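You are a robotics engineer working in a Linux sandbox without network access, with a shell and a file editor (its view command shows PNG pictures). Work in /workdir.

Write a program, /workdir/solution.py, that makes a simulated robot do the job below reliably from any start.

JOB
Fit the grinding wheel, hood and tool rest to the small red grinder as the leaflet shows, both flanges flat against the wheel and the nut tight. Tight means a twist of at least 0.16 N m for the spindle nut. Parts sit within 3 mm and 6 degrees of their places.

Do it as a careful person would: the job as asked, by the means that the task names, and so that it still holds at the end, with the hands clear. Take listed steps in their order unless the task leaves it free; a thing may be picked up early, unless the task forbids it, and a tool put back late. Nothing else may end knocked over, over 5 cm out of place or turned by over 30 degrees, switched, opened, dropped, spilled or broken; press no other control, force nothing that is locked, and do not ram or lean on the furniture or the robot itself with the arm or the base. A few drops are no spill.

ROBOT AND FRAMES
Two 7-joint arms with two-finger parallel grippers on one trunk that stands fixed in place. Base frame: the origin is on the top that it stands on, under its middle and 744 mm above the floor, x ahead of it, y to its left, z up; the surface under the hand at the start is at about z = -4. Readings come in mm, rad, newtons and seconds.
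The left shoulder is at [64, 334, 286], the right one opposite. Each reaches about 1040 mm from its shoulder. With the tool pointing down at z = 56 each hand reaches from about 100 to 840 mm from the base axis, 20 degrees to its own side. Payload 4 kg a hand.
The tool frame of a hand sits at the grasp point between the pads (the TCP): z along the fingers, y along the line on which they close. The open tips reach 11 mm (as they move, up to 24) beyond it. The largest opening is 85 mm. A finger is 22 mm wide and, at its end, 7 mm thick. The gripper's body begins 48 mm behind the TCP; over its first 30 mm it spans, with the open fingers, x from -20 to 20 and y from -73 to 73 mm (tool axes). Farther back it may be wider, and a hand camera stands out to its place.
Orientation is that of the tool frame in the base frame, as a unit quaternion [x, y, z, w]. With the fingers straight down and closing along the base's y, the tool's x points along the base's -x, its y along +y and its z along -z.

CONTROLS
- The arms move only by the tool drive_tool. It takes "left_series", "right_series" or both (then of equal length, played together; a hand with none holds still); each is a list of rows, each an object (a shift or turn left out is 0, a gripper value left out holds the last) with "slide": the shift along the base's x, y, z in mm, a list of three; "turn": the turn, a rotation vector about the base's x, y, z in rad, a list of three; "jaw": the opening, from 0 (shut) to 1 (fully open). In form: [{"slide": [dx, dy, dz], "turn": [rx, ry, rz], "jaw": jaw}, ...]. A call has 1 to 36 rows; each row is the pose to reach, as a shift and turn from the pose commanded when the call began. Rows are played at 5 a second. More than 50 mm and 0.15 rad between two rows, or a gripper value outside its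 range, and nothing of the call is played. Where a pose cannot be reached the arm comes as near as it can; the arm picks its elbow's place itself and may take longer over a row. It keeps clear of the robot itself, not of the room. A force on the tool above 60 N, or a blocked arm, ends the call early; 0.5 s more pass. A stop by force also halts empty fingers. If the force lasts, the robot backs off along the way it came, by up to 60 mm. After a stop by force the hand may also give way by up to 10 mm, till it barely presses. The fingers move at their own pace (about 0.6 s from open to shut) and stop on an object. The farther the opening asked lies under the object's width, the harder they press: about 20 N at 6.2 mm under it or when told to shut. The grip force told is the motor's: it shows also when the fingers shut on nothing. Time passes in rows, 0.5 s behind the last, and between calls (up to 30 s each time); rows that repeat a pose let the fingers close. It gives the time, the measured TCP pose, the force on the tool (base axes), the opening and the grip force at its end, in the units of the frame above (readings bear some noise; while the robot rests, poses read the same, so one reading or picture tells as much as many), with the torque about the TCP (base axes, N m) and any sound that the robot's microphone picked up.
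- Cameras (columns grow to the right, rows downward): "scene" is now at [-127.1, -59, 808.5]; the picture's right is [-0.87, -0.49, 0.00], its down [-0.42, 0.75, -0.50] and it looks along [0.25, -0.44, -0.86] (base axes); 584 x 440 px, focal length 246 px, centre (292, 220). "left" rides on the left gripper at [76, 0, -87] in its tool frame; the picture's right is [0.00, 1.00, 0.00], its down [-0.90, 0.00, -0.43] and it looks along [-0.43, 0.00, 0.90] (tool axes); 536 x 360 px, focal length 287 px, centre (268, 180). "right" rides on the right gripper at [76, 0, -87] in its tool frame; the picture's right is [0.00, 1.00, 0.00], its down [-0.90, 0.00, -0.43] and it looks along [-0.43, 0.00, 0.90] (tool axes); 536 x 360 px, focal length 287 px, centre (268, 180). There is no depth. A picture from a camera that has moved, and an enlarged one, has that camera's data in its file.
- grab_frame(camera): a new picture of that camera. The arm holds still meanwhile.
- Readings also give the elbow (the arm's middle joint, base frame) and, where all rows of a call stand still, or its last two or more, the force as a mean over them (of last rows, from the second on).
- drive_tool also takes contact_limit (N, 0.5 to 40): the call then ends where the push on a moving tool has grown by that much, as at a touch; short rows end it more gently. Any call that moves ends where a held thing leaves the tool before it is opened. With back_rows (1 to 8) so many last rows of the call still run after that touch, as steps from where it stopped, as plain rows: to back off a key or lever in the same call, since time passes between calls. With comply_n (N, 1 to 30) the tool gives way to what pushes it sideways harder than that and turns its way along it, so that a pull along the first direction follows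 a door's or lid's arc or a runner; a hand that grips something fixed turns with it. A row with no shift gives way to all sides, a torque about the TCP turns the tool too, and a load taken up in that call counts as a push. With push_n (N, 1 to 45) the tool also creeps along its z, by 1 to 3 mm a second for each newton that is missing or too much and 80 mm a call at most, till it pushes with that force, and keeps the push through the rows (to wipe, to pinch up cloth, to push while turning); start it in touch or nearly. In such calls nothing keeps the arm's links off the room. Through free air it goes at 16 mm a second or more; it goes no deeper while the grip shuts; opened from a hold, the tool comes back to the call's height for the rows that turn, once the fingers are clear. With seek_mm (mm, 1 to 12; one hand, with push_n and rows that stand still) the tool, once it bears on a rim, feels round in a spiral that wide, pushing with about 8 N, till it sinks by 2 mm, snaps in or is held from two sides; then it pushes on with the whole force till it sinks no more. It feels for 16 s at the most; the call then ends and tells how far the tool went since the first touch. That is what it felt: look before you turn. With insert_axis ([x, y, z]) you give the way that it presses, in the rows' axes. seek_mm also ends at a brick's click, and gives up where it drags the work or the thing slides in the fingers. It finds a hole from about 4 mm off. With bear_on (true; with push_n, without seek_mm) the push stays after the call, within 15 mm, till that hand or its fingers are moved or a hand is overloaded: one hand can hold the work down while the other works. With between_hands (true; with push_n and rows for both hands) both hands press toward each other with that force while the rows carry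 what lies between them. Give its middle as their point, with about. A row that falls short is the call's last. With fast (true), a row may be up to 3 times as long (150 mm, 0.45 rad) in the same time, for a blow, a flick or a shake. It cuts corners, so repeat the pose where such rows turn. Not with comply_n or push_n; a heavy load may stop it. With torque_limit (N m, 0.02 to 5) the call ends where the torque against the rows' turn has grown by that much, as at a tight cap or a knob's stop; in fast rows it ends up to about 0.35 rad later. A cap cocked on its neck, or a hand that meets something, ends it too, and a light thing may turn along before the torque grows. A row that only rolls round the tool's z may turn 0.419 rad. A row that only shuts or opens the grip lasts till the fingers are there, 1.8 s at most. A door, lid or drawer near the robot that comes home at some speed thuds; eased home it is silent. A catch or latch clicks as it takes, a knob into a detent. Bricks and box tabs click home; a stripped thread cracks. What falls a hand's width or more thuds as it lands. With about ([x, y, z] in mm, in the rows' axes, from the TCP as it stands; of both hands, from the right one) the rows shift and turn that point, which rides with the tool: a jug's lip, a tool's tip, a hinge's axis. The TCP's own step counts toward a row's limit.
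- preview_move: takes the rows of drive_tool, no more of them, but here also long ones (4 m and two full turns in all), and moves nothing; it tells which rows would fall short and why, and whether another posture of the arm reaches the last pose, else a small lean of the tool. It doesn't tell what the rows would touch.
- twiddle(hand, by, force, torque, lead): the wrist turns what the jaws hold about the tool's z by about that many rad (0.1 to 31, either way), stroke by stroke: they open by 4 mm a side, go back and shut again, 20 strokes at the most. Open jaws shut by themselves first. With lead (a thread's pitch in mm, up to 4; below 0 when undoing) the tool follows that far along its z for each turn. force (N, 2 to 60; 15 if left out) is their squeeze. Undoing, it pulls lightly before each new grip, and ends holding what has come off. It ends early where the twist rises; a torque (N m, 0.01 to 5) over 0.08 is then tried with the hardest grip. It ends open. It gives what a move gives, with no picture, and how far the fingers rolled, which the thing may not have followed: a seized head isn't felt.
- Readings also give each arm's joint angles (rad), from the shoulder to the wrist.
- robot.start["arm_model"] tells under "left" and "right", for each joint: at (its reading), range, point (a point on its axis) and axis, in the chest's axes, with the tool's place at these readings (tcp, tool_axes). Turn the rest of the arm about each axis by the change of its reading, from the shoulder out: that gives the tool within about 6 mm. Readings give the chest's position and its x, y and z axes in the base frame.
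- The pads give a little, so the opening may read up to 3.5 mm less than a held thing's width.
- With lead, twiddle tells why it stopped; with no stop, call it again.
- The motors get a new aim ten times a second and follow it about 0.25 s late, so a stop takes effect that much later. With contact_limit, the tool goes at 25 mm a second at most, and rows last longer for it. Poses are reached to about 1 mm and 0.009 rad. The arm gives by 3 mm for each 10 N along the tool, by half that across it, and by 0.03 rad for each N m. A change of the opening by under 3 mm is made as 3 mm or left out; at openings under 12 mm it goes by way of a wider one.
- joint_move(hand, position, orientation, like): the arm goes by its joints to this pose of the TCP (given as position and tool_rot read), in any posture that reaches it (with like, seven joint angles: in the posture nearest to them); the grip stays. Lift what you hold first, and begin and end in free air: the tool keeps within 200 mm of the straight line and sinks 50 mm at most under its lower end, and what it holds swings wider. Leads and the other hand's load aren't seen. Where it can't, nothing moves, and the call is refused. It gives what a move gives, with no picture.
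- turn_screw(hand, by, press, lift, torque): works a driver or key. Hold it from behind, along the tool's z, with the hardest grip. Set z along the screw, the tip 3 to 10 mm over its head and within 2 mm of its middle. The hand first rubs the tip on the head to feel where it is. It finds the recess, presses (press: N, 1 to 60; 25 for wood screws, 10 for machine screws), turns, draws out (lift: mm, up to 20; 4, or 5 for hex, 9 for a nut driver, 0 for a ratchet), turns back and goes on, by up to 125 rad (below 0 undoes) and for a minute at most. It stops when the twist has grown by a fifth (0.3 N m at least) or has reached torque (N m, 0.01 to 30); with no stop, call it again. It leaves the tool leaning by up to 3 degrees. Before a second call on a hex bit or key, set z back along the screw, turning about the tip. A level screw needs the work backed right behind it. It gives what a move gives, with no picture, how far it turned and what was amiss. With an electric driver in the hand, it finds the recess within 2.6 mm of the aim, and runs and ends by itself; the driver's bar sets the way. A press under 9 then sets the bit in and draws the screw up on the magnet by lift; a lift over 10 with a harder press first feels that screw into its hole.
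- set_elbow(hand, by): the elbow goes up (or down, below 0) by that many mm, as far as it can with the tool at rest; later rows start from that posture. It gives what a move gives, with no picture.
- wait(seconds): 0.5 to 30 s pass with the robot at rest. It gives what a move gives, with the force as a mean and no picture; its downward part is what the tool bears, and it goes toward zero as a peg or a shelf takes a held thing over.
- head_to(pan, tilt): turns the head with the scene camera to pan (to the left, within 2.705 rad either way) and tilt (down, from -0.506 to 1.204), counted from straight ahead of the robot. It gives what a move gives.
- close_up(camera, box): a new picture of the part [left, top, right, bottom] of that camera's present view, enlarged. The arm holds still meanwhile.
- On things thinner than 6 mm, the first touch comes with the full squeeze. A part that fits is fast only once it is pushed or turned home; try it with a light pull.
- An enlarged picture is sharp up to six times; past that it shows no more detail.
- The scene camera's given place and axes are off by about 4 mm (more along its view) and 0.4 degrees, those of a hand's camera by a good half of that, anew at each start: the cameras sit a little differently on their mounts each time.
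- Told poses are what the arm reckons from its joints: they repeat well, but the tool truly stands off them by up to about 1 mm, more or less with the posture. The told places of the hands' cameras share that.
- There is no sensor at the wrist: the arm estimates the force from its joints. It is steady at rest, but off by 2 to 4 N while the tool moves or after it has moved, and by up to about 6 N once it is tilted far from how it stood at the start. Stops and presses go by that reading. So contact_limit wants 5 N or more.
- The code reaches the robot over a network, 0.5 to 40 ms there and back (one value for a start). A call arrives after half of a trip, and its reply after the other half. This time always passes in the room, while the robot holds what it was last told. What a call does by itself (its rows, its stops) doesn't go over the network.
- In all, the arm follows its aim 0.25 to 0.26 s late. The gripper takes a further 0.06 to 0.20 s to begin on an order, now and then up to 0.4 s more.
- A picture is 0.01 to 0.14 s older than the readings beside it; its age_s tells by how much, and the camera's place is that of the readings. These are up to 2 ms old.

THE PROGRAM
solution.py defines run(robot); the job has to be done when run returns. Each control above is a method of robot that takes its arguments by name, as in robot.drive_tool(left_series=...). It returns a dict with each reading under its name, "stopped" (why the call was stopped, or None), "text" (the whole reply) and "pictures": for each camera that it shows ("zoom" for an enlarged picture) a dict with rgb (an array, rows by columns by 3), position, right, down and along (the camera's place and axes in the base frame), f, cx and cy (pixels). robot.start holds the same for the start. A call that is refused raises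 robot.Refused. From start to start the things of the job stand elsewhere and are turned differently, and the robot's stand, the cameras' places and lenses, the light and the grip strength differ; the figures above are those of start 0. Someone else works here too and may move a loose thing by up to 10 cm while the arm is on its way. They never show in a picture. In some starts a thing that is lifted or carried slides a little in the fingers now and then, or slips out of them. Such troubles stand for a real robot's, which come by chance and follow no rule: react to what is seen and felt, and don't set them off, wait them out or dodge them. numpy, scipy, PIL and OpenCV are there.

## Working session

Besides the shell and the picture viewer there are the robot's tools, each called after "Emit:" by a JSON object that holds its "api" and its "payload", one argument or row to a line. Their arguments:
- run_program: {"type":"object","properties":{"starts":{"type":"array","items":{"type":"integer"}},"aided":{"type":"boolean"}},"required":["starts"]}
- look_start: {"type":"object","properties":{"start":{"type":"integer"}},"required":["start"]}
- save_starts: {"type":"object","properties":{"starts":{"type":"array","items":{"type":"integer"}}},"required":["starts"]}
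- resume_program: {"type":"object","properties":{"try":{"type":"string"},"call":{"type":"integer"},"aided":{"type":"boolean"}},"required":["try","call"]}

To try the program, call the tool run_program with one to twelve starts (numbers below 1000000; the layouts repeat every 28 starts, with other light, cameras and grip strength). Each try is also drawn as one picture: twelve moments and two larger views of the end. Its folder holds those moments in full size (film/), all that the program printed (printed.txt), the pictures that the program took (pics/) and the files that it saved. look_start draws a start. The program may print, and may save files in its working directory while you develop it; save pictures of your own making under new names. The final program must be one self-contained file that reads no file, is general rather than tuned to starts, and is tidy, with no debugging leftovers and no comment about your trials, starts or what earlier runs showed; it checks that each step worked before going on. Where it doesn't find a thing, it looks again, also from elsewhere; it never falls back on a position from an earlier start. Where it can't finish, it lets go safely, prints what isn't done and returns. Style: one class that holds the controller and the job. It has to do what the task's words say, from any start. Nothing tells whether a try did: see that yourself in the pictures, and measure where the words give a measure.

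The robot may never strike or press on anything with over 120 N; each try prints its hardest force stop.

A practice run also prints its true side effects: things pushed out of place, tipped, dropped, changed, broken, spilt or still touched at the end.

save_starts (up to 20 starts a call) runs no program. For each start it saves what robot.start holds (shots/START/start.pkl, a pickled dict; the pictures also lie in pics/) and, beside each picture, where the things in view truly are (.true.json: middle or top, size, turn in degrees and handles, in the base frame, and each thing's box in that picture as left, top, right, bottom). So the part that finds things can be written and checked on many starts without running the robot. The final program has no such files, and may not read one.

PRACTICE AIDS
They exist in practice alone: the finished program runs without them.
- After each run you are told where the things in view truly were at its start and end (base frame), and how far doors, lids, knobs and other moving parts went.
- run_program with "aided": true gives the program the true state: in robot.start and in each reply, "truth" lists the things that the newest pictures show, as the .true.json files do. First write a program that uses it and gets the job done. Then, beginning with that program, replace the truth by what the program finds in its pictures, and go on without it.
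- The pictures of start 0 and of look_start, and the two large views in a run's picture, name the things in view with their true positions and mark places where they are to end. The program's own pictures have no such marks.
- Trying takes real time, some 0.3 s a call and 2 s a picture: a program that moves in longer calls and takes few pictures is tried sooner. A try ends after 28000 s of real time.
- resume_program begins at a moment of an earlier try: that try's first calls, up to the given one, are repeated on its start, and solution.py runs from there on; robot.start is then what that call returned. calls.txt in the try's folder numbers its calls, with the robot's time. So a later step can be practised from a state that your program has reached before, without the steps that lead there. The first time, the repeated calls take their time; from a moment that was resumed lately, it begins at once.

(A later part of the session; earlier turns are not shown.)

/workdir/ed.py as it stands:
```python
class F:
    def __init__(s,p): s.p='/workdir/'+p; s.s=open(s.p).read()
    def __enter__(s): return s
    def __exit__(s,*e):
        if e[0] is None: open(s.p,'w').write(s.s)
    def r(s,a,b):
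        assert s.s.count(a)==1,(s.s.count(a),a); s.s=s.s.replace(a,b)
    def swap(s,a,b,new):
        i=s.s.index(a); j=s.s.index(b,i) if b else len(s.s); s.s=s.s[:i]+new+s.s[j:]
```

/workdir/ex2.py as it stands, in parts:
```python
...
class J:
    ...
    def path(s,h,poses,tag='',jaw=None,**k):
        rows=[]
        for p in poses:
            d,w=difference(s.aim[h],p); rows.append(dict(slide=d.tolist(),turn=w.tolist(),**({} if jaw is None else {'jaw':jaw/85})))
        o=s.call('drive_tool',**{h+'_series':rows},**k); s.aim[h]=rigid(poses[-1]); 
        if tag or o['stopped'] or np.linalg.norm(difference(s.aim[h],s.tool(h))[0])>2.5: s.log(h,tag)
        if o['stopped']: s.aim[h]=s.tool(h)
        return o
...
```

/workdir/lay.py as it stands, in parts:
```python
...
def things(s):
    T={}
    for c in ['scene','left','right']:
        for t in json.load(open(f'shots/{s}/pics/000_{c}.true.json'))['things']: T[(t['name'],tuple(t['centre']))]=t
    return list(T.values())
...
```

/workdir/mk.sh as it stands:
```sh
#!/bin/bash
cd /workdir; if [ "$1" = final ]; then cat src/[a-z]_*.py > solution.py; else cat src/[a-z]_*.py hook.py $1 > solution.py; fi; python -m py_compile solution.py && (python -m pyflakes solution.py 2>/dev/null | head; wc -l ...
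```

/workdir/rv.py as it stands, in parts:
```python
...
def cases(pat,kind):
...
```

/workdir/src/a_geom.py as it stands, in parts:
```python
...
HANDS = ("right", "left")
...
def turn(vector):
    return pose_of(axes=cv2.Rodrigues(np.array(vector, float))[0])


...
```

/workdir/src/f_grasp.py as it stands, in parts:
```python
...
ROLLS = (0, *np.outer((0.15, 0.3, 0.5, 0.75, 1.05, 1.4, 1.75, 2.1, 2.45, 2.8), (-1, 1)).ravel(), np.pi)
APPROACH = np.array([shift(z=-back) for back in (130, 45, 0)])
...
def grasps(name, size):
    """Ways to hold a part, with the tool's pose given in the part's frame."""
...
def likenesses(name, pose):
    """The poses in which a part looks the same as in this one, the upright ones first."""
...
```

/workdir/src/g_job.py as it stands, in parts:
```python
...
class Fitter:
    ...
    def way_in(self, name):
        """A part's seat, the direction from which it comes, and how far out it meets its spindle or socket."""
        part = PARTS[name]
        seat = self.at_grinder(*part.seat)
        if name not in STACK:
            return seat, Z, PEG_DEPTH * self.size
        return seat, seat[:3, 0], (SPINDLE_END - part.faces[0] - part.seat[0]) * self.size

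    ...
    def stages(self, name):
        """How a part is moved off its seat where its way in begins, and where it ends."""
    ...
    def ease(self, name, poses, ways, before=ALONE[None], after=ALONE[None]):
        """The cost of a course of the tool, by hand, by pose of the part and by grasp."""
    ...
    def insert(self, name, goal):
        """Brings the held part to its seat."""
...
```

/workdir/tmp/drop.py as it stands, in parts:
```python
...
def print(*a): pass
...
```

Emit:
{"api": "run_program", "payload": {
  "starts": [212,213,214,215,216,217,218,219,220,221,222,223]
}}

```text
start 212: the program ran to its end; ended at 794 s after 533 calls; force stops 0; side effects: none; picture: runs/069_start212/film.png
truly, at the start (base frame, mm): spacer collar middle [438.0, -104.0, 17.0], turned -28.0 degrees; wheel flange middle [419.0, -139.0, 29.0], turned 152.0 degrees; reducing bush middle [398.0, -178.0, 16.0], turned -28.0 degrees; grinding wheel middle [332.0, -303.0, 65.0], turned -28.0 degrees; wheel flange middle [375.0, -222.0, 29.0], turned -28.0 degrees; tool rest middle [338.0, 352.0, 34.0], turned -18.0 degrees; wheel hood middle [252.0, 396.0, 65.0], turned -87.0 degrees; spindle nut middle [356.0, -257.0, 22.0], turned -28.0 degrees; wheel rack middle [383.0, -207.0, 12.0], turned -118.0 degrees; leaflet middle [619.0, 64.0, 129.0], turned -84.0 degrees
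truly, at the end (base frame, mm): spacer collar middle [300.0, 65.0, 91.0], turned 2.0 degrees; grinding wheel middle [301.0, 42.0, 90.0], turned 2.0 degrees; wheel flange middle [301.0, 30.0, 91.0], turned 2.0 degrees; tool rest middle [224.0, 39.0, 67.0], turned -88.0 degrees; wheel hood middle [320.0, 42.0, 98.0], turned -88.0 degrees; spindle nut middle [301.0, 18.0, 91.0], turned -178.0 degrees; wheel rack middle [383.0, -207.0, 12.0], turned -118.0 degrees; leaflet middle [619.0, 64.0, 129.0], turned -84.0 degrees; peg holder middle [312.0, 348.0, 13.0], turned -87.0 degrees

start 213: the program ran to its end; ended at 750 s after 531 calls; force stops 0; side effects: none; picture: runs/069_start213/film.png
truly, at the start (base frame, mm): spacer collar middle [234.0, 40.0, 15.0], turned -32.0 degrees; wheel flange middle [211.0, 5.0, 27.0], turned 148.0 degrees; grinding wheel middle [107.0, -159.0, 65.0], turned -32.0 degrees; wheel flange middle [158.0, -78.0, 27.0], turned -32.0 degrees; tool rest middle [518.0, 294.0, 23.0], turned -59.0 degrees; wheel hood middle [413.0, 545.0, 65.0], turned -117.0 degrees; spindle nut middle [136.0, -113.0, 20.0], turned -32.0 degrees; leaflet middle [457.0, -86.0, 131.0], turned -131.0 degrees; wheel rack middle [168.0, -63.0, 10.0], turned -122.0 degrees; peg holder middle [442.0, 470.0, 11.0], turned -117.0 degrees; relined clutch shoe middle [575.0, 596.0, 4.0], turned -136.0 degrees
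truly, at the end (base frame, mm): spacer collar middle [263.0, 186.0, 92.0], turned -42.0 degrees; grinding wheel middle [246.0, 168.0, 91.0], turned -43.0 degrees; wheel flange middle [238.0, 158.0, 92.0], turned -43.0 degrees; tool rest middle [187.0, 221.0, 67.0], turned -132.0 degrees; wheel hood middle [262.0, 154.0, 99.0], turned -132.0 degrees; spindle nut middle [230.0, 149.0, 92.0], turned 138.0 degrees; wheel rack middle [168.0, -63.0, 10.0], turned -122.0 degrees; leaflet middle [457.0, -86.0, 131.0], turned -131.0 degrees

start 214: the program ran to its end; ended at 835 s after 597 calls; force stops 0; side effects: none; picture: runs/069_start214/film.png
truly, at the start (base frame, mm): wheel flange middle [211.0, 13.0, 30.0], turned -177.0 degrees; grinding wheel middle [222.0, -178.0, 67.0], turned 3.0 degrees; wheel flange middle [217.0, -84.0, 30.0], turned 3.0 degrees; tool rest middle [328.0, 469.0, 26.0], turned -129.0 degrees; wheel hood middle [132.0, 542.0, 67.0], turned -104.0 degrees; spindle nut middle [219.0, -125.0, 23.0], turned 3.0 degrees; leaflet middle [493.0, 175.0, 131.0], turned -97.0 degrees; wheel rack middle [216.0, -67.0, 13.0], turned -87.0 degrees; burnt clutch shoe middle [367.0, 656.0, 8.0], turned -87.0 degrees
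truly, at the end (base frame, mm): spacer collar middle [230.0, 150.0, 94.0], turned -4.0 degrees; grinding wheel middle [228.0, 126.0, 93.0], turned -4.0 degrees; wheel flange middle [227.0, 113.0, 94.0], turned -4.0 degrees; tool rest middle [149.0, 131.0, 70.0], turned -94.0 degrees; wheel hood middle [248.0, 124.0, 101.0], turned -94.0 degrees; spindle nut middle [226.0, 102.0, 95.0], turned -4.0 degrees; leaflet middle [493.0, 175.0, 131.0], turned -97.0 degrees; wheel rack middle [216.0, -67.0, 13.0], turned -87.0 degrees

start 215: the program ran to its end; ended at 733 s after 491 calls; force stops 0; side effects: none; picture: runs/069_start215/film.png
truly, at the start (base frame, mm): spacer collar middle [172.0, -552.0, 12.0], turned 7.0 degrees; wheel flange middle [177.0, -592.0, 23.0], turned -173.0 degrees; reducing bush middle [182.0, -636.0, 10.0], turned 7.0 degrees; grinding wheel middle [199.0, -777.0, 60.0], turned 7.0 degrees; wheel flange middle [188.0, -686.0, 23.0], turned 7.0 degrees; tool rest middle [215.0, -265.0, 29.0], turned -79.0 degrees; wheel hood middle [145.0, -230.0, 59.0], turned -67.0 degrees; spindle nut middle [192.0, -725.0, 17.0], turned 7.0 degrees; burnt clutch shoe middle [395.0, -14.0, 1.0], turned -79.0 degrees; wheel rack middle [186.0, -669.0, 7.0], turned -83.0 degrees; burnt clutch shoe middle [391.0, 61.0, 1.0], turned -86.0 degrees; relined clutch shoe middle [387.0, 135.0, 1.0], turned -99.0 degrees; relined clutch shoe middle [252.0, -24.0, 1.0], turned -90.0 degrees
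truly, at the end (base frame, mm): spacer collar middle [324.0, -531.0, 86.0], turned 4.0 degrees; wheel flange middle [325.0, -542.0, 86.0], turned -176.0 degrees; grinding wheel middle [325.0, -555.0, 85.0], turned 4.0 degrees; tool rest middle [249.0, -560.0, 62.0], turned -86.0 degrees; wheel hood middle [345.0, -553.0, 92.0], turned -86.0 degrees; spindle nut middle [327.0, -578.0, 86.0], turned 4.0 degrees; leaflet middle [583.0, -544.0, 128.0], turned -89.0 degrees; wheel rack middle [186.0, -669.0, 7.0], turned -83.0 degrees; peg holder middle [219.0, -255.0, 8.0], turned -67.0 degrees

start 216: the program ran to its end; ended at 819 s after 564 calls; force stops 0; side effects: none; picture: runs/069_start216/film.png
truly, at the start (base frame, mm): spacer collar middle [555.0, -459.0, 14.0], turned 46.0 degrees; wheel flange middle [584.0, -488.0, 26.0], turned -134.0 degrees; reducing bush middle [616.0, -519.0, 12.0], turned 46.0 degrees; grinding wheel middle [719.0, -619.0, 62.0], turned 46.0 degrees; wheel flange middle [652.0, -554.0, 26.0], turned 46.0 degrees; tool rest middle [369.0, -161.0, 22.0], turned -83.0 degrees; wheel hood middle [129.0, -163.0, 62.0], turned -35.0 degrees; spindle nut middle [681.0, -583.0, 19.0], turned 46.0 degrees; burnt clutch shoe middle [252.0, 70.0, 3.0], turned -45.0 degrees; peg holder middle [205.0, -145.0, 10.0], turned -35.0 degrees
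truly, at the end (base frame, mm): spacer collar middle [488.0, -397.0, 89.0], turned 38.0 degrees; wheel flange middle [495.0, -406.0, 89.0], turned -142.0 degrees; reducing bush middle [503.0, -416.0, 88.0], turned 38.0 degrees; grinding wheel middle [503.0, -416.0, 88.0], turned 38.0 degrees; tool rest middle [442.0, -464.0, 65.0], turned -52.0 degrees; wheel hood middle [519.0, -404.0, 95.0], turned -52.0 degrees; spindle nut middle [518.0, -435.0, 89.0], turned -142.0 degrees; wheel rack middle [640.0, -542.0, 9.0], turned -44.0 degrees; leaflet middle [771.0, -284.0, 118.0], turned -39.0 degrees

start 217: the program ran to its end; ended at 758 s after 533 calls; force stops 0; side effects: none; picture: runs/069_start217/film.png
truly, at the start (base frame, mm): spacer collar middle [125.0, 1.0, 12.0], turned 27.0 degrees; wheel flange middle [144.0, -36.0, 24.0], turned -153.0 degrees; reducing bush middle [165.0, -77.0, 10.0], turned 27.0 degrees; grinding wheel middle [231.0, -207.0, 61.0], turned 27.0 degrees; wheel flange middle [188.0, -123.0, 24.0], turned 27.0 degrees; tool rest middle [368.0, 430.0, 20.0], turned -74.0 degrees; wheel hood middle [160.0, 532.0, 61.0], turned -71.0 degrees; spindle nut middle [207.0, -160.0, 17.0], turned 27.0 degrees; leaflet middle [604.0, 111.0, 130.0], turned -96.0 degrees; wheel rack middle [180.0, -108.0, 7.0], turned -63.0 degrees; peg holder middle [234.0, 501.0, 8.0], turned -71.0 degrees
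truly, at the end (base frame, mm): spacer collar middle [299.0, 154.0, 88.0], turned -2.0 degrees; grinding wheel middle [298.0, 129.0, 88.0], turned -2.0 degrees; wheel flange middle [297.0, 117.0, 88.0], turned -2.0 degrees; tool rest middle [219.0, 133.0, 64.0], turned -92.0 degrees; wheel hood middle [318.0, 128.0, 95.0], turned -92.0 degrees; spindle nut middle [297.0, 105.0, 89.0], turned 178.0 degrees; wheel rack middle [180.0, -108.0, 7.0], turned -63.0 degrees; leaflet middle [604.0, 111.0, 130.0], turned -96.0 degrees

start 218: the program ran to its end; ended at 806 s after 543 calls; force stops 0; side effects: none; picture: runs/069_start218/film.png
truly, at the start (base frame, mm): spacer collar middle [236.0, -699.0, 15.0], turned -33.0 degrees; wheel flange middle [214.0, -732.0, 26.0], turned 147.0 degrees; reducing bush middle [190.0, -769.0, 13.0], turned -33.0 degrees; grinding wheel middle [113.0, -885.0, 62.0], turned -33.0 degrees; wheel flange middle [163.0, -810.0, 26.0], turned -33.0 degrees; tool rest middle [200.0, -303.0, 22.0], turned 101.0 degrees; wheel hood middle [335.0, -220.0, 62.0], turned -70.0 degrees; spindle nut middle [142.0, -843.0, 20.0], turned -33.0 degrees; wheel rack middle [172.0, -796.0, 10.0], turned -123.0 degrees; burnt clutch shoe middle [379.0, -70.0, 5.0], turned -87.0 degrees; burnt clutch shoe middle [385.0, 5.0, 5.0], turned -94.0 degrees; relined clutch shoe middle [235.0, -61.0, 4.0], turned -98.0 degrees; relined clutch shoe middle [391.0, 78.0, 4.0], turned -107.0 degrees; relined clutch shoe middle [240.0, 14.0, 4.0], turned -89.0 degrees
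truly, at the end (base frame, mm): spacer collar middle [238.0, -572.0, 88.0], turned -4.0 degrees; grinding wheel middle [237.0, -595.0, 87.0], turned -4.0 degrees; wheel flange middle [236.0, -607.0, 88.0], turned -4.0 degrees; tool rest middle [161.0, -590.0, 64.0], turned -94.0 degrees; wheel hood middle [256.0, -596.0, 94.0], turned -94.0 degrees; spindle nut middle [235.0, -618.0, 88.0], turned 176.0 degrees; leaflet middle [437.0, -608.0, 126.0], turned -95.0 degrees; wheel rack middle [172.0, -796.0, 10.0], turned -123.0 degrees

start 219: the program ran to its end; ended at 914 s after 593 calls; force stops 0; side effects: none; picture: runs/069_start219/film.png
truly, at the start (base frame, mm): spacer collar middle [269.0, -480.0, 14.0], turned 0.0 degrees; wheel flange middle [268.0, -520.0, 26.0], turned 180.0 degrees; reducing bush middle [268.0, -565.0, 13.0], turned 0.0 degrees; grinding wheel middle [267.0, -708.0, 63.0], turned 0.0 degrees; wheel flange middle [268.0, -615.0, 26.0], turned 0.0 degrees; tool rest middle [218.0, -100.0, 32.0], turned 49.0 degrees; wheel hood middle [145.0, -42.0, 62.0], turned -86.0 degrees; spindle nut middle [268.0, -655.0, 20.0], turned 0.0 degrees; wheel rack middle [268.0, -599.0, 10.0], turned -90.0 degrees; burnt clutch shoe middle [420.0, 104.0, 5.0], turned -89.0 degrees; burnt clutch shoe middle [428.0, 179.0, 5.0], turned -96.0 degrees; relined clutch shoe middle [276.0, 118.0, 4.0], turned -100.0 degrees
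truly, at the end (base frame, mm): spacer collar middle [264.0, -395.0, 89.0], turned -7.0 degrees; wheel flange middle [263.0, -406.0, 89.0], turned 173.0 degrees; grinding wheel middle [262.0, -418.0, 88.0], turned -7.0 degrees; tool rest middle [185.0, -410.0, 65.0], turned -96.0 degrees; wheel hood middle [281.0, -420.0, 96.0], turned -96.0 degrees; spindle nut middle [259.0, -442.0, 89.0], turned -6.0 degrees; leaflet middle [528.0, -344.0, 130.0], turned -85.0 degrees; wheel rack middle [268.0, -599.0, 10.0], turned -90.0 degrees; peg holder middle [206.0, -90.0, 10.0], turned -86.0 degrees
the nut has slipped

start 220: the program ran to its end; ended at 1280 s after 767 calls; force stops 0; side effects: none; picture: runs/069_start220/film.png
truly, at the start (base frame, mm): wheel flange middle [139.0, -771.0, 31.0], turned 176.0 degrees; grinding wheel middle [124.0, -963.0, 68.0], turned -4.0 degrees; wheel flange middle [131.0, -868.0, 31.0], turned -4.0 degrees; tool rest middle [199.0, -263.0, 37.0], turned -128.0 degrees; wheel hood middle [137.0, -158.0, 68.0], turned -74.0 degrees; spindle nut middle [128.0, -909.0, 24.0], turned -4.0 degrees; leaflet middle [418.0, -634.0, 142.0], turned -99.0 degrees; burnt clutch shoe middle [307.0, -67.0, 8.0], turned -86.0 degrees; burnt clutch shoe middle [311.0, 8.0, 8.0], turned -93.0 degrees; relined clutch shoe middle [315.0, 82.0, 8.0], turned -106.0 degrees; relined clutch shoe middle [163.0, -61.0, 8.0], turned -97.0 degrees; relined clutch shoe middle [166.0, 14.0, 8.0], turned -88.0 degrees; knurled nut middle [328.0, 153.0, 5.0], turned -93.0 degrees; peg holder middle [209.0, -193.0, 15.0], turned -74.0 degrees; leaflet middle [521.0, 234.0, 142.0], turned -93.0 degrees
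truly, at the end (base frame, mm): spacer collar middle [177.0, -575.0, 95.0], turned -3.0 degrees; grinding wheel middle [176.0, -599.0, 94.0], turned -3.0 degrees; tool rest middle [97.0, -595.0, 71.0], turned -93.0 degrees; wheel hood middle [196.0, -600.0, 102.0], turned -93.0 degrees; spindle nut middle [175.0, -623.0, 95.0], turned -3.0 degrees; leaflet middle [418.0, -634.0, 142.0], turned -99.0 degrees; wheel rack middle [133.0, -851.0, 14.0], turned -94.0 degrees
the collar has slipped
the nut has slipped
the tool rest has slipped
the tool rest has slipped
the tool rest has slipped
the fingers do not get round the tool rest

start 221: the program ran to its end; ended at 787 s after 542 calls; force stops 0; side effects: none; picture: runs/069_start221/film.png
truly, at the start (base frame, mm): spacer collar middle [435.0, -714.0, 12.0], turned -18.0 degrees; wheel flange middle [422.0, -754.0, 24.0], turned 162.0 degrees; reducing bush middle [408.0, -799.0, 10.0], turned -18.0 degrees; grinding wheel middle [363.0, -942.0, 63.0], turned -18.0 degrees; wheel flange middle [392.0, -849.0, 24.0], turned -18.0 degrees; tool rest middle [359.0, -262.0, 20.0], turned -61.0 degrees; wheel hood middle [399.0, -150.0, 62.0], turned -93.0 degrees; spindle nut middle [380.0, -890.0, 17.0], turned -18.0 degrees; burnt clutch shoe middle [379.0, -33.0, 1.0], turned -77.0 degrees; burnt clutch shoe middle [371.0, 42.0, 1.0], turned -84.0 degrees; relined clutch shoe middle [235.0, -50.0, 1.0], turned -88.0 degrees; relined clutch shoe middle [227.0, 25.0, 1.0], turned -79.0 degrees; peg holder middle [457.0, -208.0, 8.0], turned -93.0 degrees; relined clutch shoe middle [364.0, 115.0, 1.0], turned -97.0 degrees
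truly, at the end (base frame, mm): spacer collar middle [330.0, -557.0, 90.0], turned 6.0 degrees; wheel flange middle [331.0, -569.0, 90.0], turned -174.0 degrees; grinding wheel middle [332.0, -582.0, 89.0], turned -174.0 degrees; tool rest middle [252.0, -590.0, 65.0], turned -84.0 degrees; wheel hood middle [353.0, -580.0, 97.0], turned -84.0 degrees; spindle nut middle [335.0, -606.0, 90.0], turned 6.0 degrees; leaflet middle [611.0, -553.0, 133.0], turned -83.0 degrees; wheel rack middle [398.0, -833.0, 7.0], turned -108.0 degrees
the inner flange has slipped
the inner flange has slipped
the inner flange has slipped

start 222: the program ran to its end; ended at 1046 s after 689 calls; force stops 0; side effects: none; picture: runs/069_start222/film.png
truly, at the start (base frame, mm): wheel flange middle [231.0, -32.0, 30.0], turned 175.0 degrees; grinding wheel middle [214.0, -219.0, 67.0], turned -5.0 degrees; wheel flange middle [223.0, -126.0, 30.0], turned -5.0 degrees; tool rest middle [261.0, 415.0, 26.0], turned 12.0 degrees; spindle nut middle [219.0, -167.0, 23.0], turned -5.0 degrees; leaflet middle [526.0, 50.0, 122.0], turned -87.0 degrees; peg holder middle [249.0, 536.0, 14.0], turned -60.0 degrees; burnt clutch shoe middle [362.0, 670.0, 8.0], turned -86.0 degrees; relined clutch shoe middle [218.0, 677.0, 8.0], turned -97.0 degrees; burnt clutch shoe middle [367.0, 745.0, 8.0], turned -93.0 degrees; relined clutch shoe middle [221.0, 751.0, 8.0], turned -88.0 degrees; relined clutch shoe middle [371.0, 819.0, 8.0], turned -106.0 degrees
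truly, at the end (base frame, mm): spacer collar middle [230.0, 164.0, 93.0], turned -3.0 degrees; wheel flange middle [230.0, 153.0, 93.0], turned 176.0 degrees; grinding wheel middle [229.0, 140.0, 92.0], turned -4.0 degrees; wheel flange middle [228.0, 128.0, 93.0], turned -4.0 degrees; tool rest middle [152.0, 144.0, 69.0], turned -93.0 degrees; wheel hood middle [249.0, 138.0, 100.0], turned -93.0 degrees; spindle nut middle [228.0, 117.0, 93.0], turned 174.0 degrees; leaflet middle [526.0, 50.0, 122.0], turned -87.0 degrees; wheel rack middle [224.0, -110.0, 13.0], turned -95.0 degrees
the nut has slipped
the nut has slipped
the nut has slipped
the nut has slipped
the hood has slipped

start 223: the program ran to its end; ended at 867 s after 582 calls; force stops 0; side effects: none; picture: runs/069_start223/film.png
truly, at the start (base frame, mm): spacer collar middle [247.0, -565.0, 15.0], turned -22.0 degrees; wheel flange middle [231.0, -602.0, 27.0], turned 158.0 degrees; reducing bush middle [214.0, -644.0, 13.0], turned -22.0 degrees; grinding wheel middle [160.0, -776.0, 63.0], turned -22.0 degrees; wheel flange middle [195.0, -690.0, 27.0], turned -22.0 degrees; tool rest middle [214.0, -108.0, 10.0], turned 44.0 degrees; wheel hood middle [196.0, -41.0, 63.0], turned -70.0 degrees; spindle nut middle [180.0, -727.0, 20.0], turned -22.0 degrees; wheel rack middle [202.0, -675.0, 10.0], turned -112.0 degrees
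truly, at the end (base frame, mm): spacer collar middle [298.0, -397.0, 89.0], turned 4.0 degrees; wheel flange middle [298.0, -408.0, 89.0], turned -176.0 degrees; grinding wheel middle [299.0, -420.0, 88.0], turned 4.0 degrees; tool rest middle [222.0, -426.0, 65.0], turned -86.0 degrees; wheel hood middle [319.0, -419.0, 96.0], turned -86.0 degrees; spindle nut middle [301.0, -444.0, 90.0], turned 4.0 degrees; leaflet middle [541.0, -456.0, 121.0], turned -75.0 degrees; wheel rack middle [202.0, -675.0, 10.0], turned -112.0 degrees
```

```bash
cd /workdir && cat > tmp/fl.py <<'E'
import sys,multiprocessing as mp
sys.path.insert(0,'/workdir')
from rv import *
C=[];seen=set()
for c in cases('runs/06[0-8]_*','plan'):
    key=(int(c[0].split('start')[1])%28,c[3][0])
    if c[3][0] in c[2]().racked and 'flange' not in c[3][0] and key not in seen: seen.add(key); C.append(c)
def job(i):
    d,n,make,a=C[i]; self=make(); name=a[0]
    ways, starts = grasps(name, self.size), likenesses(name, self.things[name][1])
    goals = np.array([self.way_in(name)[0] @ turn(roll * X) for roll in ROLLS])
    own = np.add.outer([0.4 * (hand in self.parked) for hand in HANDS], [way.cost for way in ways])[:, None]
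    take = self.ease(name, starts, ways, after=APPROACH) + own
    put = self.ease(name, goals, ways, before=self.stages(name))
    return d[5:],name,np.array([(take[:,k::2].min(1, keepdims=True) + put).min() for k in (0,1)])
with mp.Pool(2) as p:
    for r in p.imap(job,range(len(C))):
        if r[2][1]<r[2][0]: print(*r,flush=True)
print(len(C))
E
OMP_NUM_THREADS=1 OPENBLAS_NUM_THREADS=1 timeout 570 python tmp/fl.py; grep -n '^COLLAR\|^BUSH\|^NUT\|^WHEEL' -A2 src/c_kit.py
```

```text
060_start137 wheel [0.07 0.07]
060_start138 collar [2.2  0.91]
060_start138 bush [1.43 1.26]
060_start138 wheel [0.17 0.13]
060_start139 collar [2.03 0.91]
060_start139 bush [1.19 1.18]
060_start139 wheel [0. 0.]
060_start139 nut [0.23 0.23]
060_start142 bush [1.69 1.62]
060_start142 wheel [0.4 0.4]
060_start145 wheel [0.21 0.21]
061_start74 nut [0.42 0.3 ]
062_start147 collar [0.81 0.8 ]
062_start147 bush [1.31 1.31]
062_start148 collar [1.   0.96]
062_start148 bush [1.51 1.46]
062_start148 nut [1.23 1.01]
062_start149 nut [0.23 0.23]
062_start150 nut [0.34 0.34]
062_start152 nut [0.28 0.28]
062_start154 bush [1.97 1.8 ]
062_start157 collar [0.9  0.74]
062_start157 bush [1.26 1.22]
063_start161 wheel [0. 0.]
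063_start162 nut [0.18 0.18]
063_start163 nut [0.37 0.37]
112
79:COLLAR = bored(disc(-6.75, 6.75, 11.5, 1.2) + paint("grey", [0], (-6, 6), (-6, 6)), (-6.75, 6.75), 7.3)
80:BUSH = bored(disc(-7, 7, 9.8, 1.2) + ring(-7.8, 9, 1.2) + ring(7.8, 9, 1.2) + drum(-7.8, 9, 7.8, 9)
81-             + paint("green", [0], (-5, 5), (-5, 5)), (-7.8, 7.8), 7.3)
82:NUT = bored(cone(-5.5, 16.8, 5.5, 16.8, 1.5) + ring(-5.5, 16.7, 4) + ring(5.5, 16.7, 4)
83-            + drum(-6.5, 15.8, 6.5, 15.8) + ring(-6.5, 15.8, 1.5) + ring(6.5, 15.8, 1.5)
84-            + paint("grey", [0], (-8, 8), (-8, 8)), (-6.5, 6.5), 6.25)
85:WHEEL = bored(cone(-8, 62.3, 8, 62.3, 1.2) + ring(-8, 62.3, 4) + ring(8, 62.3, 4)
86-              + paint("pale", [0], (-37, 37), (-37, 37)), (-8, 8), 10.5)
87-HOLDER = model_of(box((-75, -40, 0), (75, 40, BOARD), 4) + box((-61, -11, BOARD), (-39, 11, 34), 3)
```

View /workdir/runs/069_start222/film.png

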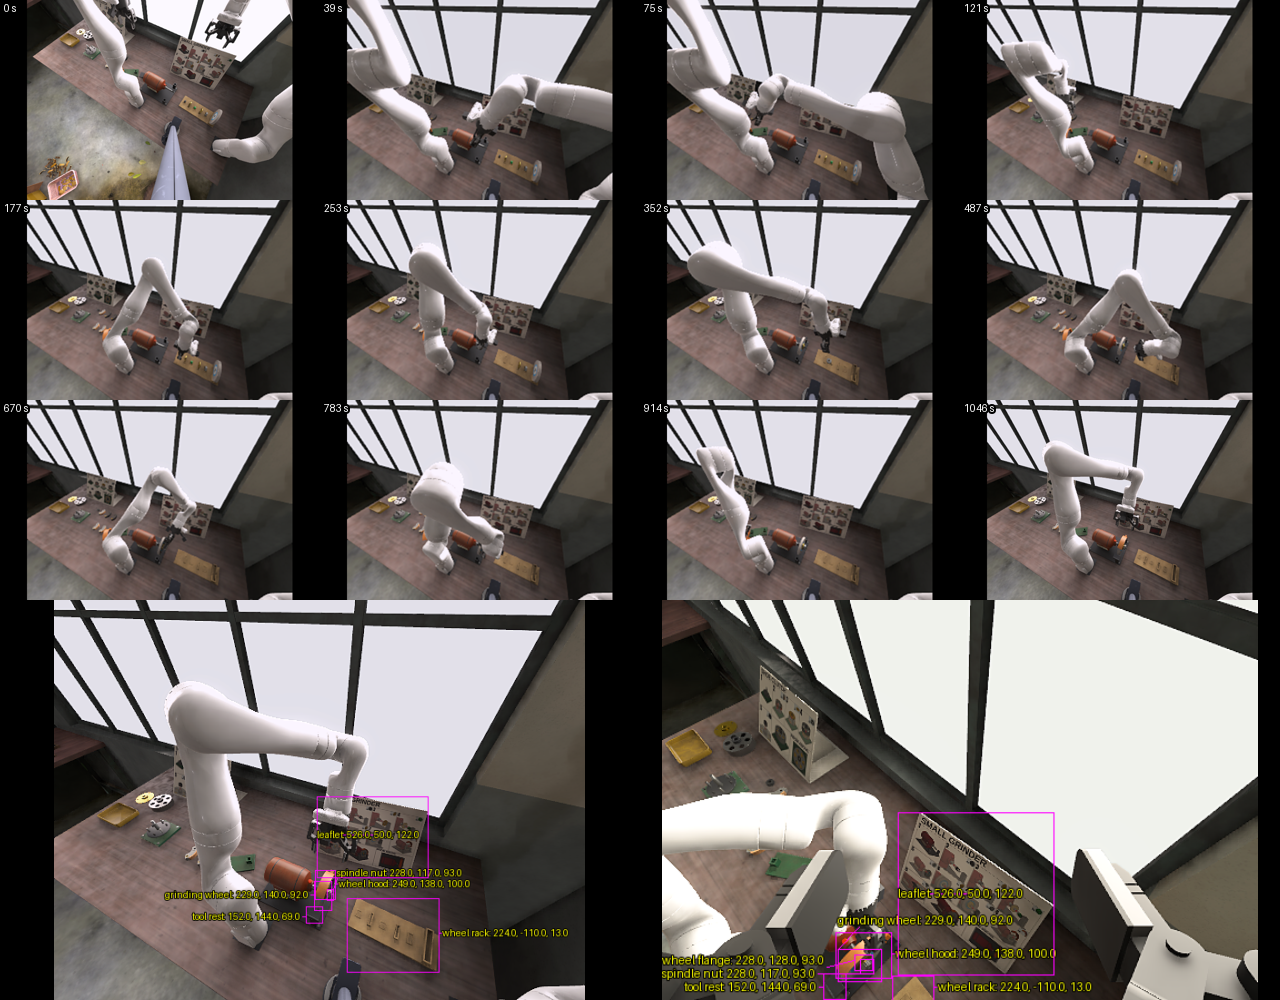

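```bash
cd /workdir && python - <<'E'
from ed import F
with F('src/g_job.py') as f:
    f.r("""        take = self.ease(name, starts, ways, after=APPROACH) + own
""","""        take = self.ease(name, starts, ways, after=APPROACH) + own
        if name in self.racked:  # it already faces the way that it is to go on
            take[:, starts[:, :3, 0] @ starts[0, :3, 0] < 0] += 2
""")
E
awk 'length>120' src/*.py; ./mk.sh final; cp solution.py old/solution_070.py; cp -r src old/src_ctx12c
```

```text
1813 solution.py
```

Emit:
{"api": "run_program", "payload": {
  "starts": [250,251,231,232,234,235,224,225,226,227,228,229]
}}

```text
start 250: the program ran to its end; ended at 764 s after 542 calls; force stops 0; side effects: none; picture: runs/070_start250/film.png
truly, at the start (base frame, mm): grinding wheel middle [214.0, -219.0, 67.0], turned -5.0 degrees; wheel flange middle [223.0, -126.0, 30.0], turned -5.0 degrees; tool rest middle [261.0, 415.0, 26.0], turned 12.0 degrees; spindle nut middle [219.0, -167.0, 23.0], turned -5.0 degrees; leaflet middle [526.0, 50.0, 122.0], turned -87.0 degrees; wheel rack middle [224.0, -110.0, 13.0], turned -95.0 degrees; burnt clutch shoe middle [362.0, 670.0, 8.0], turned -86.0 degrees; peg holder middle [249.0, 536.0, 14.0], turned -60.0 degrees; burnt clutch shoe middle [367.0, 745.0, 8.0], turned -93.0 degrees; relined clutch shoe middle [371.0, 818.0, 8.0], turned -106.0 degrees
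truly, at the end (base frame, mm): spacer collar middle [230.0, 164.0, 93.0], turned -4.0 degrees; grinding wheel middle [229.0, 140.0, 92.0], turned -4.0 degrees; wheel flange middle [228.0, 128.0, 93.0], turned -4.0 degrees; tool rest middle [152.0, 145.0, 69.0], turned -93.0 degrees; wheel hood middle [249.0, 139.0, 100.0], turned -93.0 degrees; spindle nut middle [228.0, 117.0, 93.0], turned 177.0 degrees; leaflet middle [526.0, 50.0, 122.0], turned -87.0 degrees; wheel rack middle [224.0, -110.0, 13.0], turned -95.0 degrees
the nut has slipped

start 251: the program ran to its end; ended at 917 s after 591 calls; force stops 0; side effects: none; picture: runs/070_start251/film.png
truly, at the start (base frame, mm): spacer collar middle [247.0, -565.0, 15.0], turned -22.0 degrees; wheel flange middle [232.0, -602.0, 27.0], turned 158.0 degrees; reducing bush middle [215.0, -644.0, 13.0], turned -22.0 degrees; grinding wheel middle [161.0, -776.0, 63.0], turned -22.0 degrees; wheel flange middle [196.0, -690.0, 27.0], turned -22.0 degrees; tool rest middle [214.0, -108.0, 10.0], turned 44.0 degrees; wheel hood middle [196.0, -41.0, 63.0], turned -70.0 degrees; spindle nut middle [180.0, -727.0, 20.0], turned -22.0 degrees; wheel rack middle [202.0, -675.0, 10.0], turned -112.0 degrees; peg holder middle [269.0, -69.0, 11.0], turned -70.0 degrees
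truly, at the end (base frame, mm): spacer collar middle [298.0, -397.0, 89.0], turned -176.0 degrees; wheel flange middle [299.0, -408.0, 89.0], turned -176.0 degrees; grinding wheel middle [299.0, -420.0, 89.0], turned 4.0 degrees; tool rest middle [222.0, -426.0, 65.0], turned -87.0 degrees; wheel hood middle [319.0, -419.0, 96.0], turned -86.0 degrees; spindle nut middle [301.0, -444.0, 90.0], turned 4.0 degrees; leaflet middle [541.0, -456.0, 121.0], turned -75.0 degrees; wheel rack middle [201.0, -674.0, 10.0], turned -112.0 degrees
the fingers do not get round the collar

start 231: the program ran to its end; ended at 725 s after 508 calls; force stops 0; side effects: none; picture: runs/070_start231/film.png
truly, at the start (base frame, mm): spacer collar middle [186.0, 3.0, 20.0], turned 18.0 degrees; wheel flange middle [198.0, -36.0, 32.0], turned -162.0 degrees; reducing bush middle [212.0, -79.0, 18.0], turned 18.0 degrees; grinding wheel middle [256.0, -216.0, 69.0], turned 18.0 degrees; wheel flange middle [227.0, -127.0, 32.0], turned 18.0 degrees; tool rest middle [242.0, 381.0, 28.0], turned -167.0 degrees; wheel hood middle [305.0, 496.0, 68.0], turned -71.0 degrees; spindle nut middle [240.0, -166.0, 25.0], turned 18.0 degrees; leaflet middle [518.0, 66.0, 134.0], turned -87.0 degrees; peg holder middle [378.0, 466.0, 16.0], turned -71.0 degrees; wheel rack middle [222.0, -111.0, 15.0], turned -72.0 degrees; burnt clutch shoe middle [341.0, 633.0, 9.0], turned -83.0 degrees
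truly, at the end (base frame, mm): spacer collar middle [241.0, 119.0, 95.0], turned 0.0 degrees; grinding wheel middle [241.0, 95.0, 94.0], turned 0.0 degrees; wheel flange middle [241.0, 83.0, 95.0], turned 0.0 degrees; tool rest middle [163.0, 94.0, 71.0], turned -90.0 degrees; wheel hood middle [261.0, 96.0, 102.0], turned -90.0 degrees; spindle nut middle [241.0, 72.0, 95.0], turned -180.0 degrees; leaflet middle [518.0, 66.0, 134.0], turned -87.0 degrees; wheel rack middle [222.0, -111.0, 15.0], turned -72.0 degrees

start 232: the program ran to its end; ended at 858 s after 603 calls; force stops 0; side effects: none; picture: runs/070_start232/film.png
truly, at the start (base frame, mm): spacer collar middle [278.0, -171.0, 12.0], turned -20.0 degrees; wheel flange middle [264.0, -210.0, 24.0], turned 160.0 degrees; reducing bush middle [248.0, -253.0, 10.0], turned -20.0 degrees; grinding wheel middle [199.0, -390.0, 61.0], turned -20.0 degrees; wheel flange middle [231.0, -301.0, 24.0], turned -20.0 degrees; tool rest middle [282.0, 304.0, 30.0], turned 147.0 degrees; wheel hood middle [256.0, 397.0, 61.0], turned -131.0 degrees; spindle nut middle [217.0, -340.0, 17.0], turned -20.0 degrees; leaflet middle [520.0, 21.0, 121.0], turned -87.0 degrees; wheel rack middle [237.0, -285.0, 7.0], turned -110.0 degrees
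truly, at the end (base frame, mm): spacer collar middle [219.0, 28.0, 88.0], turned -5.0 degrees; grinding wheel middle [217.0, 4.0, 87.0], turned -5.0 degrees; tool rest middle [138.0, 11.0, 64.0], turned -95.0 degrees; wheel hood middle [236.0, 2.0, 95.0], turned -95.0 degrees; spindle nut middle [214.0, -20.0, 88.0], turned -5.0 degrees; leaflet middle [520.0, 21.0, 121.0], turned -87.0 degrees; wheel rack middle [237.0, -285.0, 7.0], turned -110.0 degrees; peg holder middle [266.0, 318.0, 8.0], turned -131.0 degrees
the outer flange has slipped
the outer flange has slipped
the nut has slipped

start 234: the program ran to its end; ended at 958 s after 611 calls; force stops 0; side effects: none; picture: runs/070_start234/film.png
truly, at the start (base frame, mm): spacer collar middle [311.0, -619.0, 19.0], turned -31.0 degrees; wheel flange middle [290.0, -654.0, 31.0], turned 149.0 degrees; reducing bush middle [267.0, -693.0, 17.0], turned -31.0 degrees; grinding wheel middle [195.0, -816.0, 67.0], turned -31.0 degrees; wheel flange middle [242.0, -736.0, 31.0], turned -31.0 degrees; tool rest middle [188.0, -97.0, 36.0], turned -151.0 degrees; wheel hood middle [180.0, -33.0, 67.0], turned -109.0 degrees; spindle nut middle [221.0, -771.0, 24.0], turned -31.0 degrees; wheel rack middle [250.0, -722.0, 14.0], turned -121.0 degrees; burnt clutch shoe middle [363.0, 90.0, 8.0], turned -87.0 degrees
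truly, at the end (base frame, mm): spacer collar middle [226.0, -415.0, 94.0], turned -4.0 degrees; wheel flange middle [225.0, -426.0, 93.0], turned 176.0 degrees; grinding wheel middle [224.0, -439.0, 93.0], turned -4.0 degrees; tool rest middle [147.0, -434.0, 70.0], turned -94.0 degrees; wheel hood middle [244.0, -440.0, 100.0], turned -94.0 degrees; spindle nut middle [223.0, -462.0, 94.0], turned 176.0 degrees; leaflet middle [496.0, -389.0, 121.0], turned -95.0 degrees; peg holder middle [218.0, -102.0, 15.0], turned -109.0 degrees; wheel rack middle [250.0, -722.0, 14.0], turned -120.0 degrees
the outer flange has slipped
the outer flange has slipped
the tool rest is not where it should be

start 235: the program ran to its end; ended at 766 s after 548 calls; force stops 0; side effects: none; picture: runs/070_start235/film.png
truly, at the start (base frame, mm): spacer collar middle [236.0, -33.0, 12.0], turned -9.0 degrees; wheel flange middle [230.0, -74.0, 24.0], turned 171.0 degrees; reducing bush middle [223.0, -119.0, 11.0], turned -9.0 degrees; grinding wheel middle [201.0, -262.0, 61.0], turned -9.0 degrees; wheel flange middle [215.0, -169.0, 24.0], turned -9.0 degrees; tool rest middle [326.0, 397.0, 20.0], turned -29.0 degrees; wheel hood middle [184.0, 452.0, 61.0], turned -125.0 degrees; spindle nut middle [209.0, -209.0, 18.0], turned -9.0 degrees; leaflet middle [539.0, 83.0, 129.0], turned -93.0 degrees; peg holder middle [202.0, 375.0, 8.0], turned -125.0 degrees; wheel rack middle [218.0, -152.0, 7.0], turned -99.0 degrees
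truly, at the end (base frame, mm): spacer collar middle [261.0, 65.0, 88.0], turned -4.0 degrees; grinding wheel middle [259.0, 41.0, 87.0], turned -4.0 degrees; wheel flange middle [258.0, 29.0, 88.0], turned -4.0 degrees; tool rest middle [181.0, 47.0, 64.0], turned -94.0 degrees; wheel hood middle [279.0, 40.0, 95.0], turned -94.0 degrees; spindle nut middle [257.0, 17.0, 88.0], turned -4.0 degrees; leaflet middle [539.0, 83.0, 129.0], turned -93.0 degrees; wheel rack middle [218.0, -152.0, 7.0], turned -99.0 degrees; peg holder middle [202.0, 375.0, 8.0], turned -125.0 degrees

start 224: the program ran to its end; ended at 760 s after 491 calls; force stops 0; side effects: none; picture: runs/070_start224/film.png
truly, at the start (base frame, mm): wheel flange middle [112.0, -633.0, 28.0], turned 147.0 degrees; grinding wheel middle [9.0, -794.0, 66.0], turned -33.0 degrees; wheel flange middle [60.0, -714.0, 28.0], turned -33.0 degrees; tool rest middle [340.0, -305.0, 24.0], turned 15.0 degrees; wheel hood middle [125.0, -164.0, 65.0], turned -79.0 degrees; spindle nut middle [38.0, -749.0, 21.0], turned -33.0 degrees; leaflet middle [504.0, -497.0, 126.0], turned -100.0 degrees; burnt clutch shoe middle [369.0, 4.0, 6.0], turned -88.0 degrees; burnt clutch shoe middle [375.0, 79.0, 6.0], turned -95.0 degrees; relined clutch shoe middle [382.0, 152.0, 5.0], turned -108.0 degrees
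truly, at the end (base frame, mm): spacer collar middle [221.0, -499.0, 92.0], turned -5.0 degrees; wheel flange middle [220.0, -511.0, 92.0], turned 175.0 degrees; grinding wheel middle [219.0, -524.0, 91.0], turned -5.0 degrees; tool rest middle [141.0, -517.0, 68.0], turned -95.0 degrees; wheel hood middle [239.0, -525.0, 99.0], turned -95.0 degrees; spindle nut middle [217.0, -548.0, 93.0], turned -5.0 degrees; leaflet middle [504.0, -497.0, 126.0], turned -100.0 degrees; wheel rack middle [69.0, -700.0, 11.0], turned -123.0 degrees; peg holder middle [194.0, -205.0, 12.0], turned -78.0 degrees

start 225: the program ran to its end; ended at 768 s after 510 calls; force stops 0; side effects: none; picture: runs/070_start225/film.png
truly, at the start (base frame, mm): spacer collar middle [314.0, -565.0, 18.0], turned 21.0 degrees; wheel flange middle [328.0, -602.0, 30.0], turned -159.0 degrees; reducing bush middle [344.0, -644.0, 16.0], turned 21.0 degrees; grinding wheel middle [395.0, -776.0, 66.0], turned 21.0 degrees; wheel flange middle [362.0, -690.0, 30.0], turned 21.0 degrees; tool rest middle [365.0, -175.0, 26.0], turned 89.0 degrees; wheel hood middle [181.0, -70.0, 66.0], turned -107.0 degrees; spindle nut middle [376.0, -728.0, 23.0], turned 21.0 degrees; burnt clutch shoe middle [359.0, 77.0, 9.0], turned -76.0 degrees; wheel rack middle [356.0, -675.0, 13.0], turned -69.0 degrees
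truly, at the end (base frame, mm): spacer collar middle [316.0, -444.0, 92.0], turned 7.0 degrees; wheel flange middle [318.0, -455.0, 92.0], turned -174.0 degrees; grinding wheel middle [319.0, -467.0, 91.0], turned 6.0 degrees; tool rest middle [243.0, -476.0, 68.0], turned -83.0 degrees; wheel hood middle [339.0, -465.0, 99.0], turned -83.0 degrees; spindle nut middle [322.0, -490.0, 92.0], turned -173.0 degrees; leaflet middle [603.0, -391.0, 138.0], turned -92.0 degrees; wheel rack middle [356.0, -675.0, 13.0], turned -69.0 degrees; peg holder middle [221.0, -137.0, 14.0], turned -107.0 degrees

start 226: the program ran to its end; ended at 786 s after 561 calls; force stops 0; side effects: none; picture: runs/070_start226/film.png
truly, at the start (base frame, mm): spacer collar middle [265.0, -326.0, 18.0], turned 51.0 degrees; wheel flange middle [298.0, -352.0, 31.0], turned -129.0 degrees; reducing bush middle [334.0, -381.0, 17.0], turned 51.0 degrees; grinding wheel middle [449.0, -472.0, 68.0], turned 51.0 degrees; wheel flange middle [374.0, -413.0, 31.0], turned 51.0 degrees; tool rest middle [255.0, 76.0, 27.0], turned 19.0 degrees; wheel hood middle [8.0, 138.0, 68.0], turned -46.0 degrees; spindle nut middle [407.0, -439.0, 24.0], turned 51.0 degrees; leaflet middle [512.0, -132.0, 126.0], turned -55.0 degrees; wheel rack middle [361.0, -402.0, 13.0], turned -39.0 degrees
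truly, at the end (base frame, mm): spacer collar middle [245.0, -189.0, 95.0], turned 45.0 degrees; wheel flange middle [253.0, -197.0, 95.0], turned -135.0 degrees; grinding wheel middle [262.0, -206.0, 94.0], turned 45.0 degrees; tool rest middle [206.0, -263.0, 71.0], turned -45.0 degrees; wheel hood middle [277.0, -192.0, 102.0], turned -45.0 degrees; spindle nut middle [279.0, -224.0, 96.0], turned -135.0 degrees; leaflet middle [512.0, -132.0, 126.0], turned -55.0 degrees; wheel rack middle [361.0, -402.0, 13.0], turned -39.0 degrees

start 227: the program ran to its end; ended at 898 s after 637 calls; force stops 0; side effects: none; picture: runs/070_start227/film.png
truly, at the start (base frame, mm): wheel flange middle [95.0, -701.0, 28.0], turned -174.0 degrees; grinding wheel middle [116.0, -892.0, 66.0], turned 6.0 degrees; wheel flange middle [105.0, -797.0, 28.0], turned 6.0 degrees; tool rest middle [308.0, -410.0, 32.0], turned -10.0 degrees; wheel hood middle [263.0, -185.0, 65.0], turned -124.0 degrees; spindle nut middle [110.0, -839.0, 21.0], turned 6.0 degrees; leaflet middle [567.0, 207.0, 135.0], turned -91.0 degrees; burnt clutch shoe middle [362.0, -24.0, 6.0], turned -91.0 degrees; relined clutch shoe middle [365.0, 50.0, 5.0], turned -104.0 degrees; leaflet middle [491.0, -712.0, 135.0], turned -76.0 degrees; burnt clutch shoe middle [360.0, -99.0, 6.0], turned -84.0 degrees; knurled nut middle [376.0, 121.0, 2.0], turned -91.0 degrees; peg holder middle [283.0, -262.0, 12.0], turned -124.0 degrees
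truly, at the end (base frame, mm): spacer collar middle [242.0, -610.0, 93.0], turned -1.0 degrees; grinding wheel middle [242.0, -634.0, 92.0], turned -2.0 degrees; tool rest middle [162.0, -633.0, 68.0], turned -91.0 degrees; wheel hood middle [262.0, -635.0, 100.0], turned -91.0 degrees; spindle nut middle [241.0, -659.0, 93.0], turned -1.0 degrees; leaflet middle [491.0, -712.0, 135.0], turned -76.0 degrees; wheel rack middle [103.0, -780.0, 11.0], turned -84.0 degrees; peg holder middle [283.0, -262.0, 12.0], turned -124.0 degrees

start 228: the program ran to its end; ended at 746 s after 501 calls; force stops 0; side effects: none; picture: runs/070_start228/film.png
truly, at the start (base frame, mm): spacer collar middle [168.0, 2.0, 22.0], turned 28.0 degrees; wheel flange middle [189.0, -37.0, 34.0], turned -152.0 degrees; reducing bush middle [212.0, -80.0, 20.0], turned 28.0 degrees; grinding wheel middle [284.0, -215.0, 74.0], turned 28.0 degrees; wheel flange middle [237.0, -127.0, 34.0], turned 28.0 degrees; tool rest middle [310.0, 497.0, 30.0], turned -51.0 degrees; wheel hood middle [359.0, 450.0, 74.0], turned -89.0 degrees; spindle nut middle [258.0, -165.0, 27.0], turned 28.0 degrees; leaflet middle [527.0, 67.0, 142.0], turned -81.0 degrees; wheel rack middle [229.0, -111.0, 16.0], turned -62.0 degrees
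truly, at the end (base frame, mm): spacer collar middle [288.0, 141.0, 102.0], turned 1.0 degrees; grinding wheel middle [288.0, 116.0, 101.0], turned 1.0 degrees; wheel flange middle [288.0, 102.0, 102.0], turned 1.0 degrees; tool rest middle [205.0, 115.0, 76.0], turned -89.0 degrees; wheel hood middle [309.0, 116.0, 110.0], turned -89.0 degrees; spindle nut middle [289.0, 90.0, 103.0], turned -179.0 degrees; leaflet middle [527.0, 67.0, 142.0], turned -81.0 degrees; wheel rack middle [229.0, -111.0, 16.0], turned -62.0 degrees; peg holder middle [423.0, 394.0, 17.0], turned -89.0 degrees

start 229: the program ran to its end; ended at 790 s after 551 calls; force stops 0; side effects: none; picture: runs/070_start229/film.png
truly, at the start (base frame, mm): spacer collar middle [112.0, -740.0, 17.0], turned 13.0 degrees; wheel flange middle [121.0, -780.0, 29.0], turned -167.0 degrees; reducing bush middle [132.0, -825.0, 15.0], turned 13.0 degrees; grinding wheel middle [165.0, -966.0, 66.0], turned 13.0 degrees; wheel flange middle [143.0, -874.0, 29.0], turned 13.0 degrees; tool rest middle [227.0, -299.0, 25.0], turned -89.0 degrees; wheel hood middle [358.0, -194.0, 66.0], turned -81.0 degrees; spindle nut middle [153.0, -914.0, 22.0], turned 13.0 degrees; burnt clutch shoe middle [375.0, -69.0, 6.0], turned -80.0 degrees; burnt clutch shoe middle [371.0, 6.0, 6.0], turned -87.0 degrees; relined clutch shoe middle [231.0, -78.0, 6.0], turned -91.0 degrees; wheel rack middle [139.0, -858.0, 12.0], turned -77.0 degrees; relined clutch shoe middle [368.0, 79.0, 6.0], turned -100.0 degrees; relined clutch shoe middle [226.0, -4.0, 6.0], turned -82.0 degrees; peg holder middle [425.0, -238.0, 13.0], turned -81.0 degrees; knurled nut middle [373.0, 152.0, 3.0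], turned -87.0 degrees
truly, at the end (base frame, mm): spacer collar middle [299.0, -588.0, 93.0], turned 3.0 degrees; wheel flange middle [299.0, -600.0, 93.0], turned -177.0 degrees; grinding wheel middle [300.0, -612.0, 92.0], turned 3.0 degrees; tool rest middle [221.0, -616.0, 69.0], turned -87.0 degrees; wheel hood middle [320.0, -611.0, 100.0], turned -87.0 degrees; spindle nut middle [301.0, -636.0, 93.0], turned -177.0 degrees; leaflet middle [498.0, -657.0, 122.0], turned -108.0 degrees; wheel rack middle [139.0, -857.0, 12.0], turned -77.0 degrees
```

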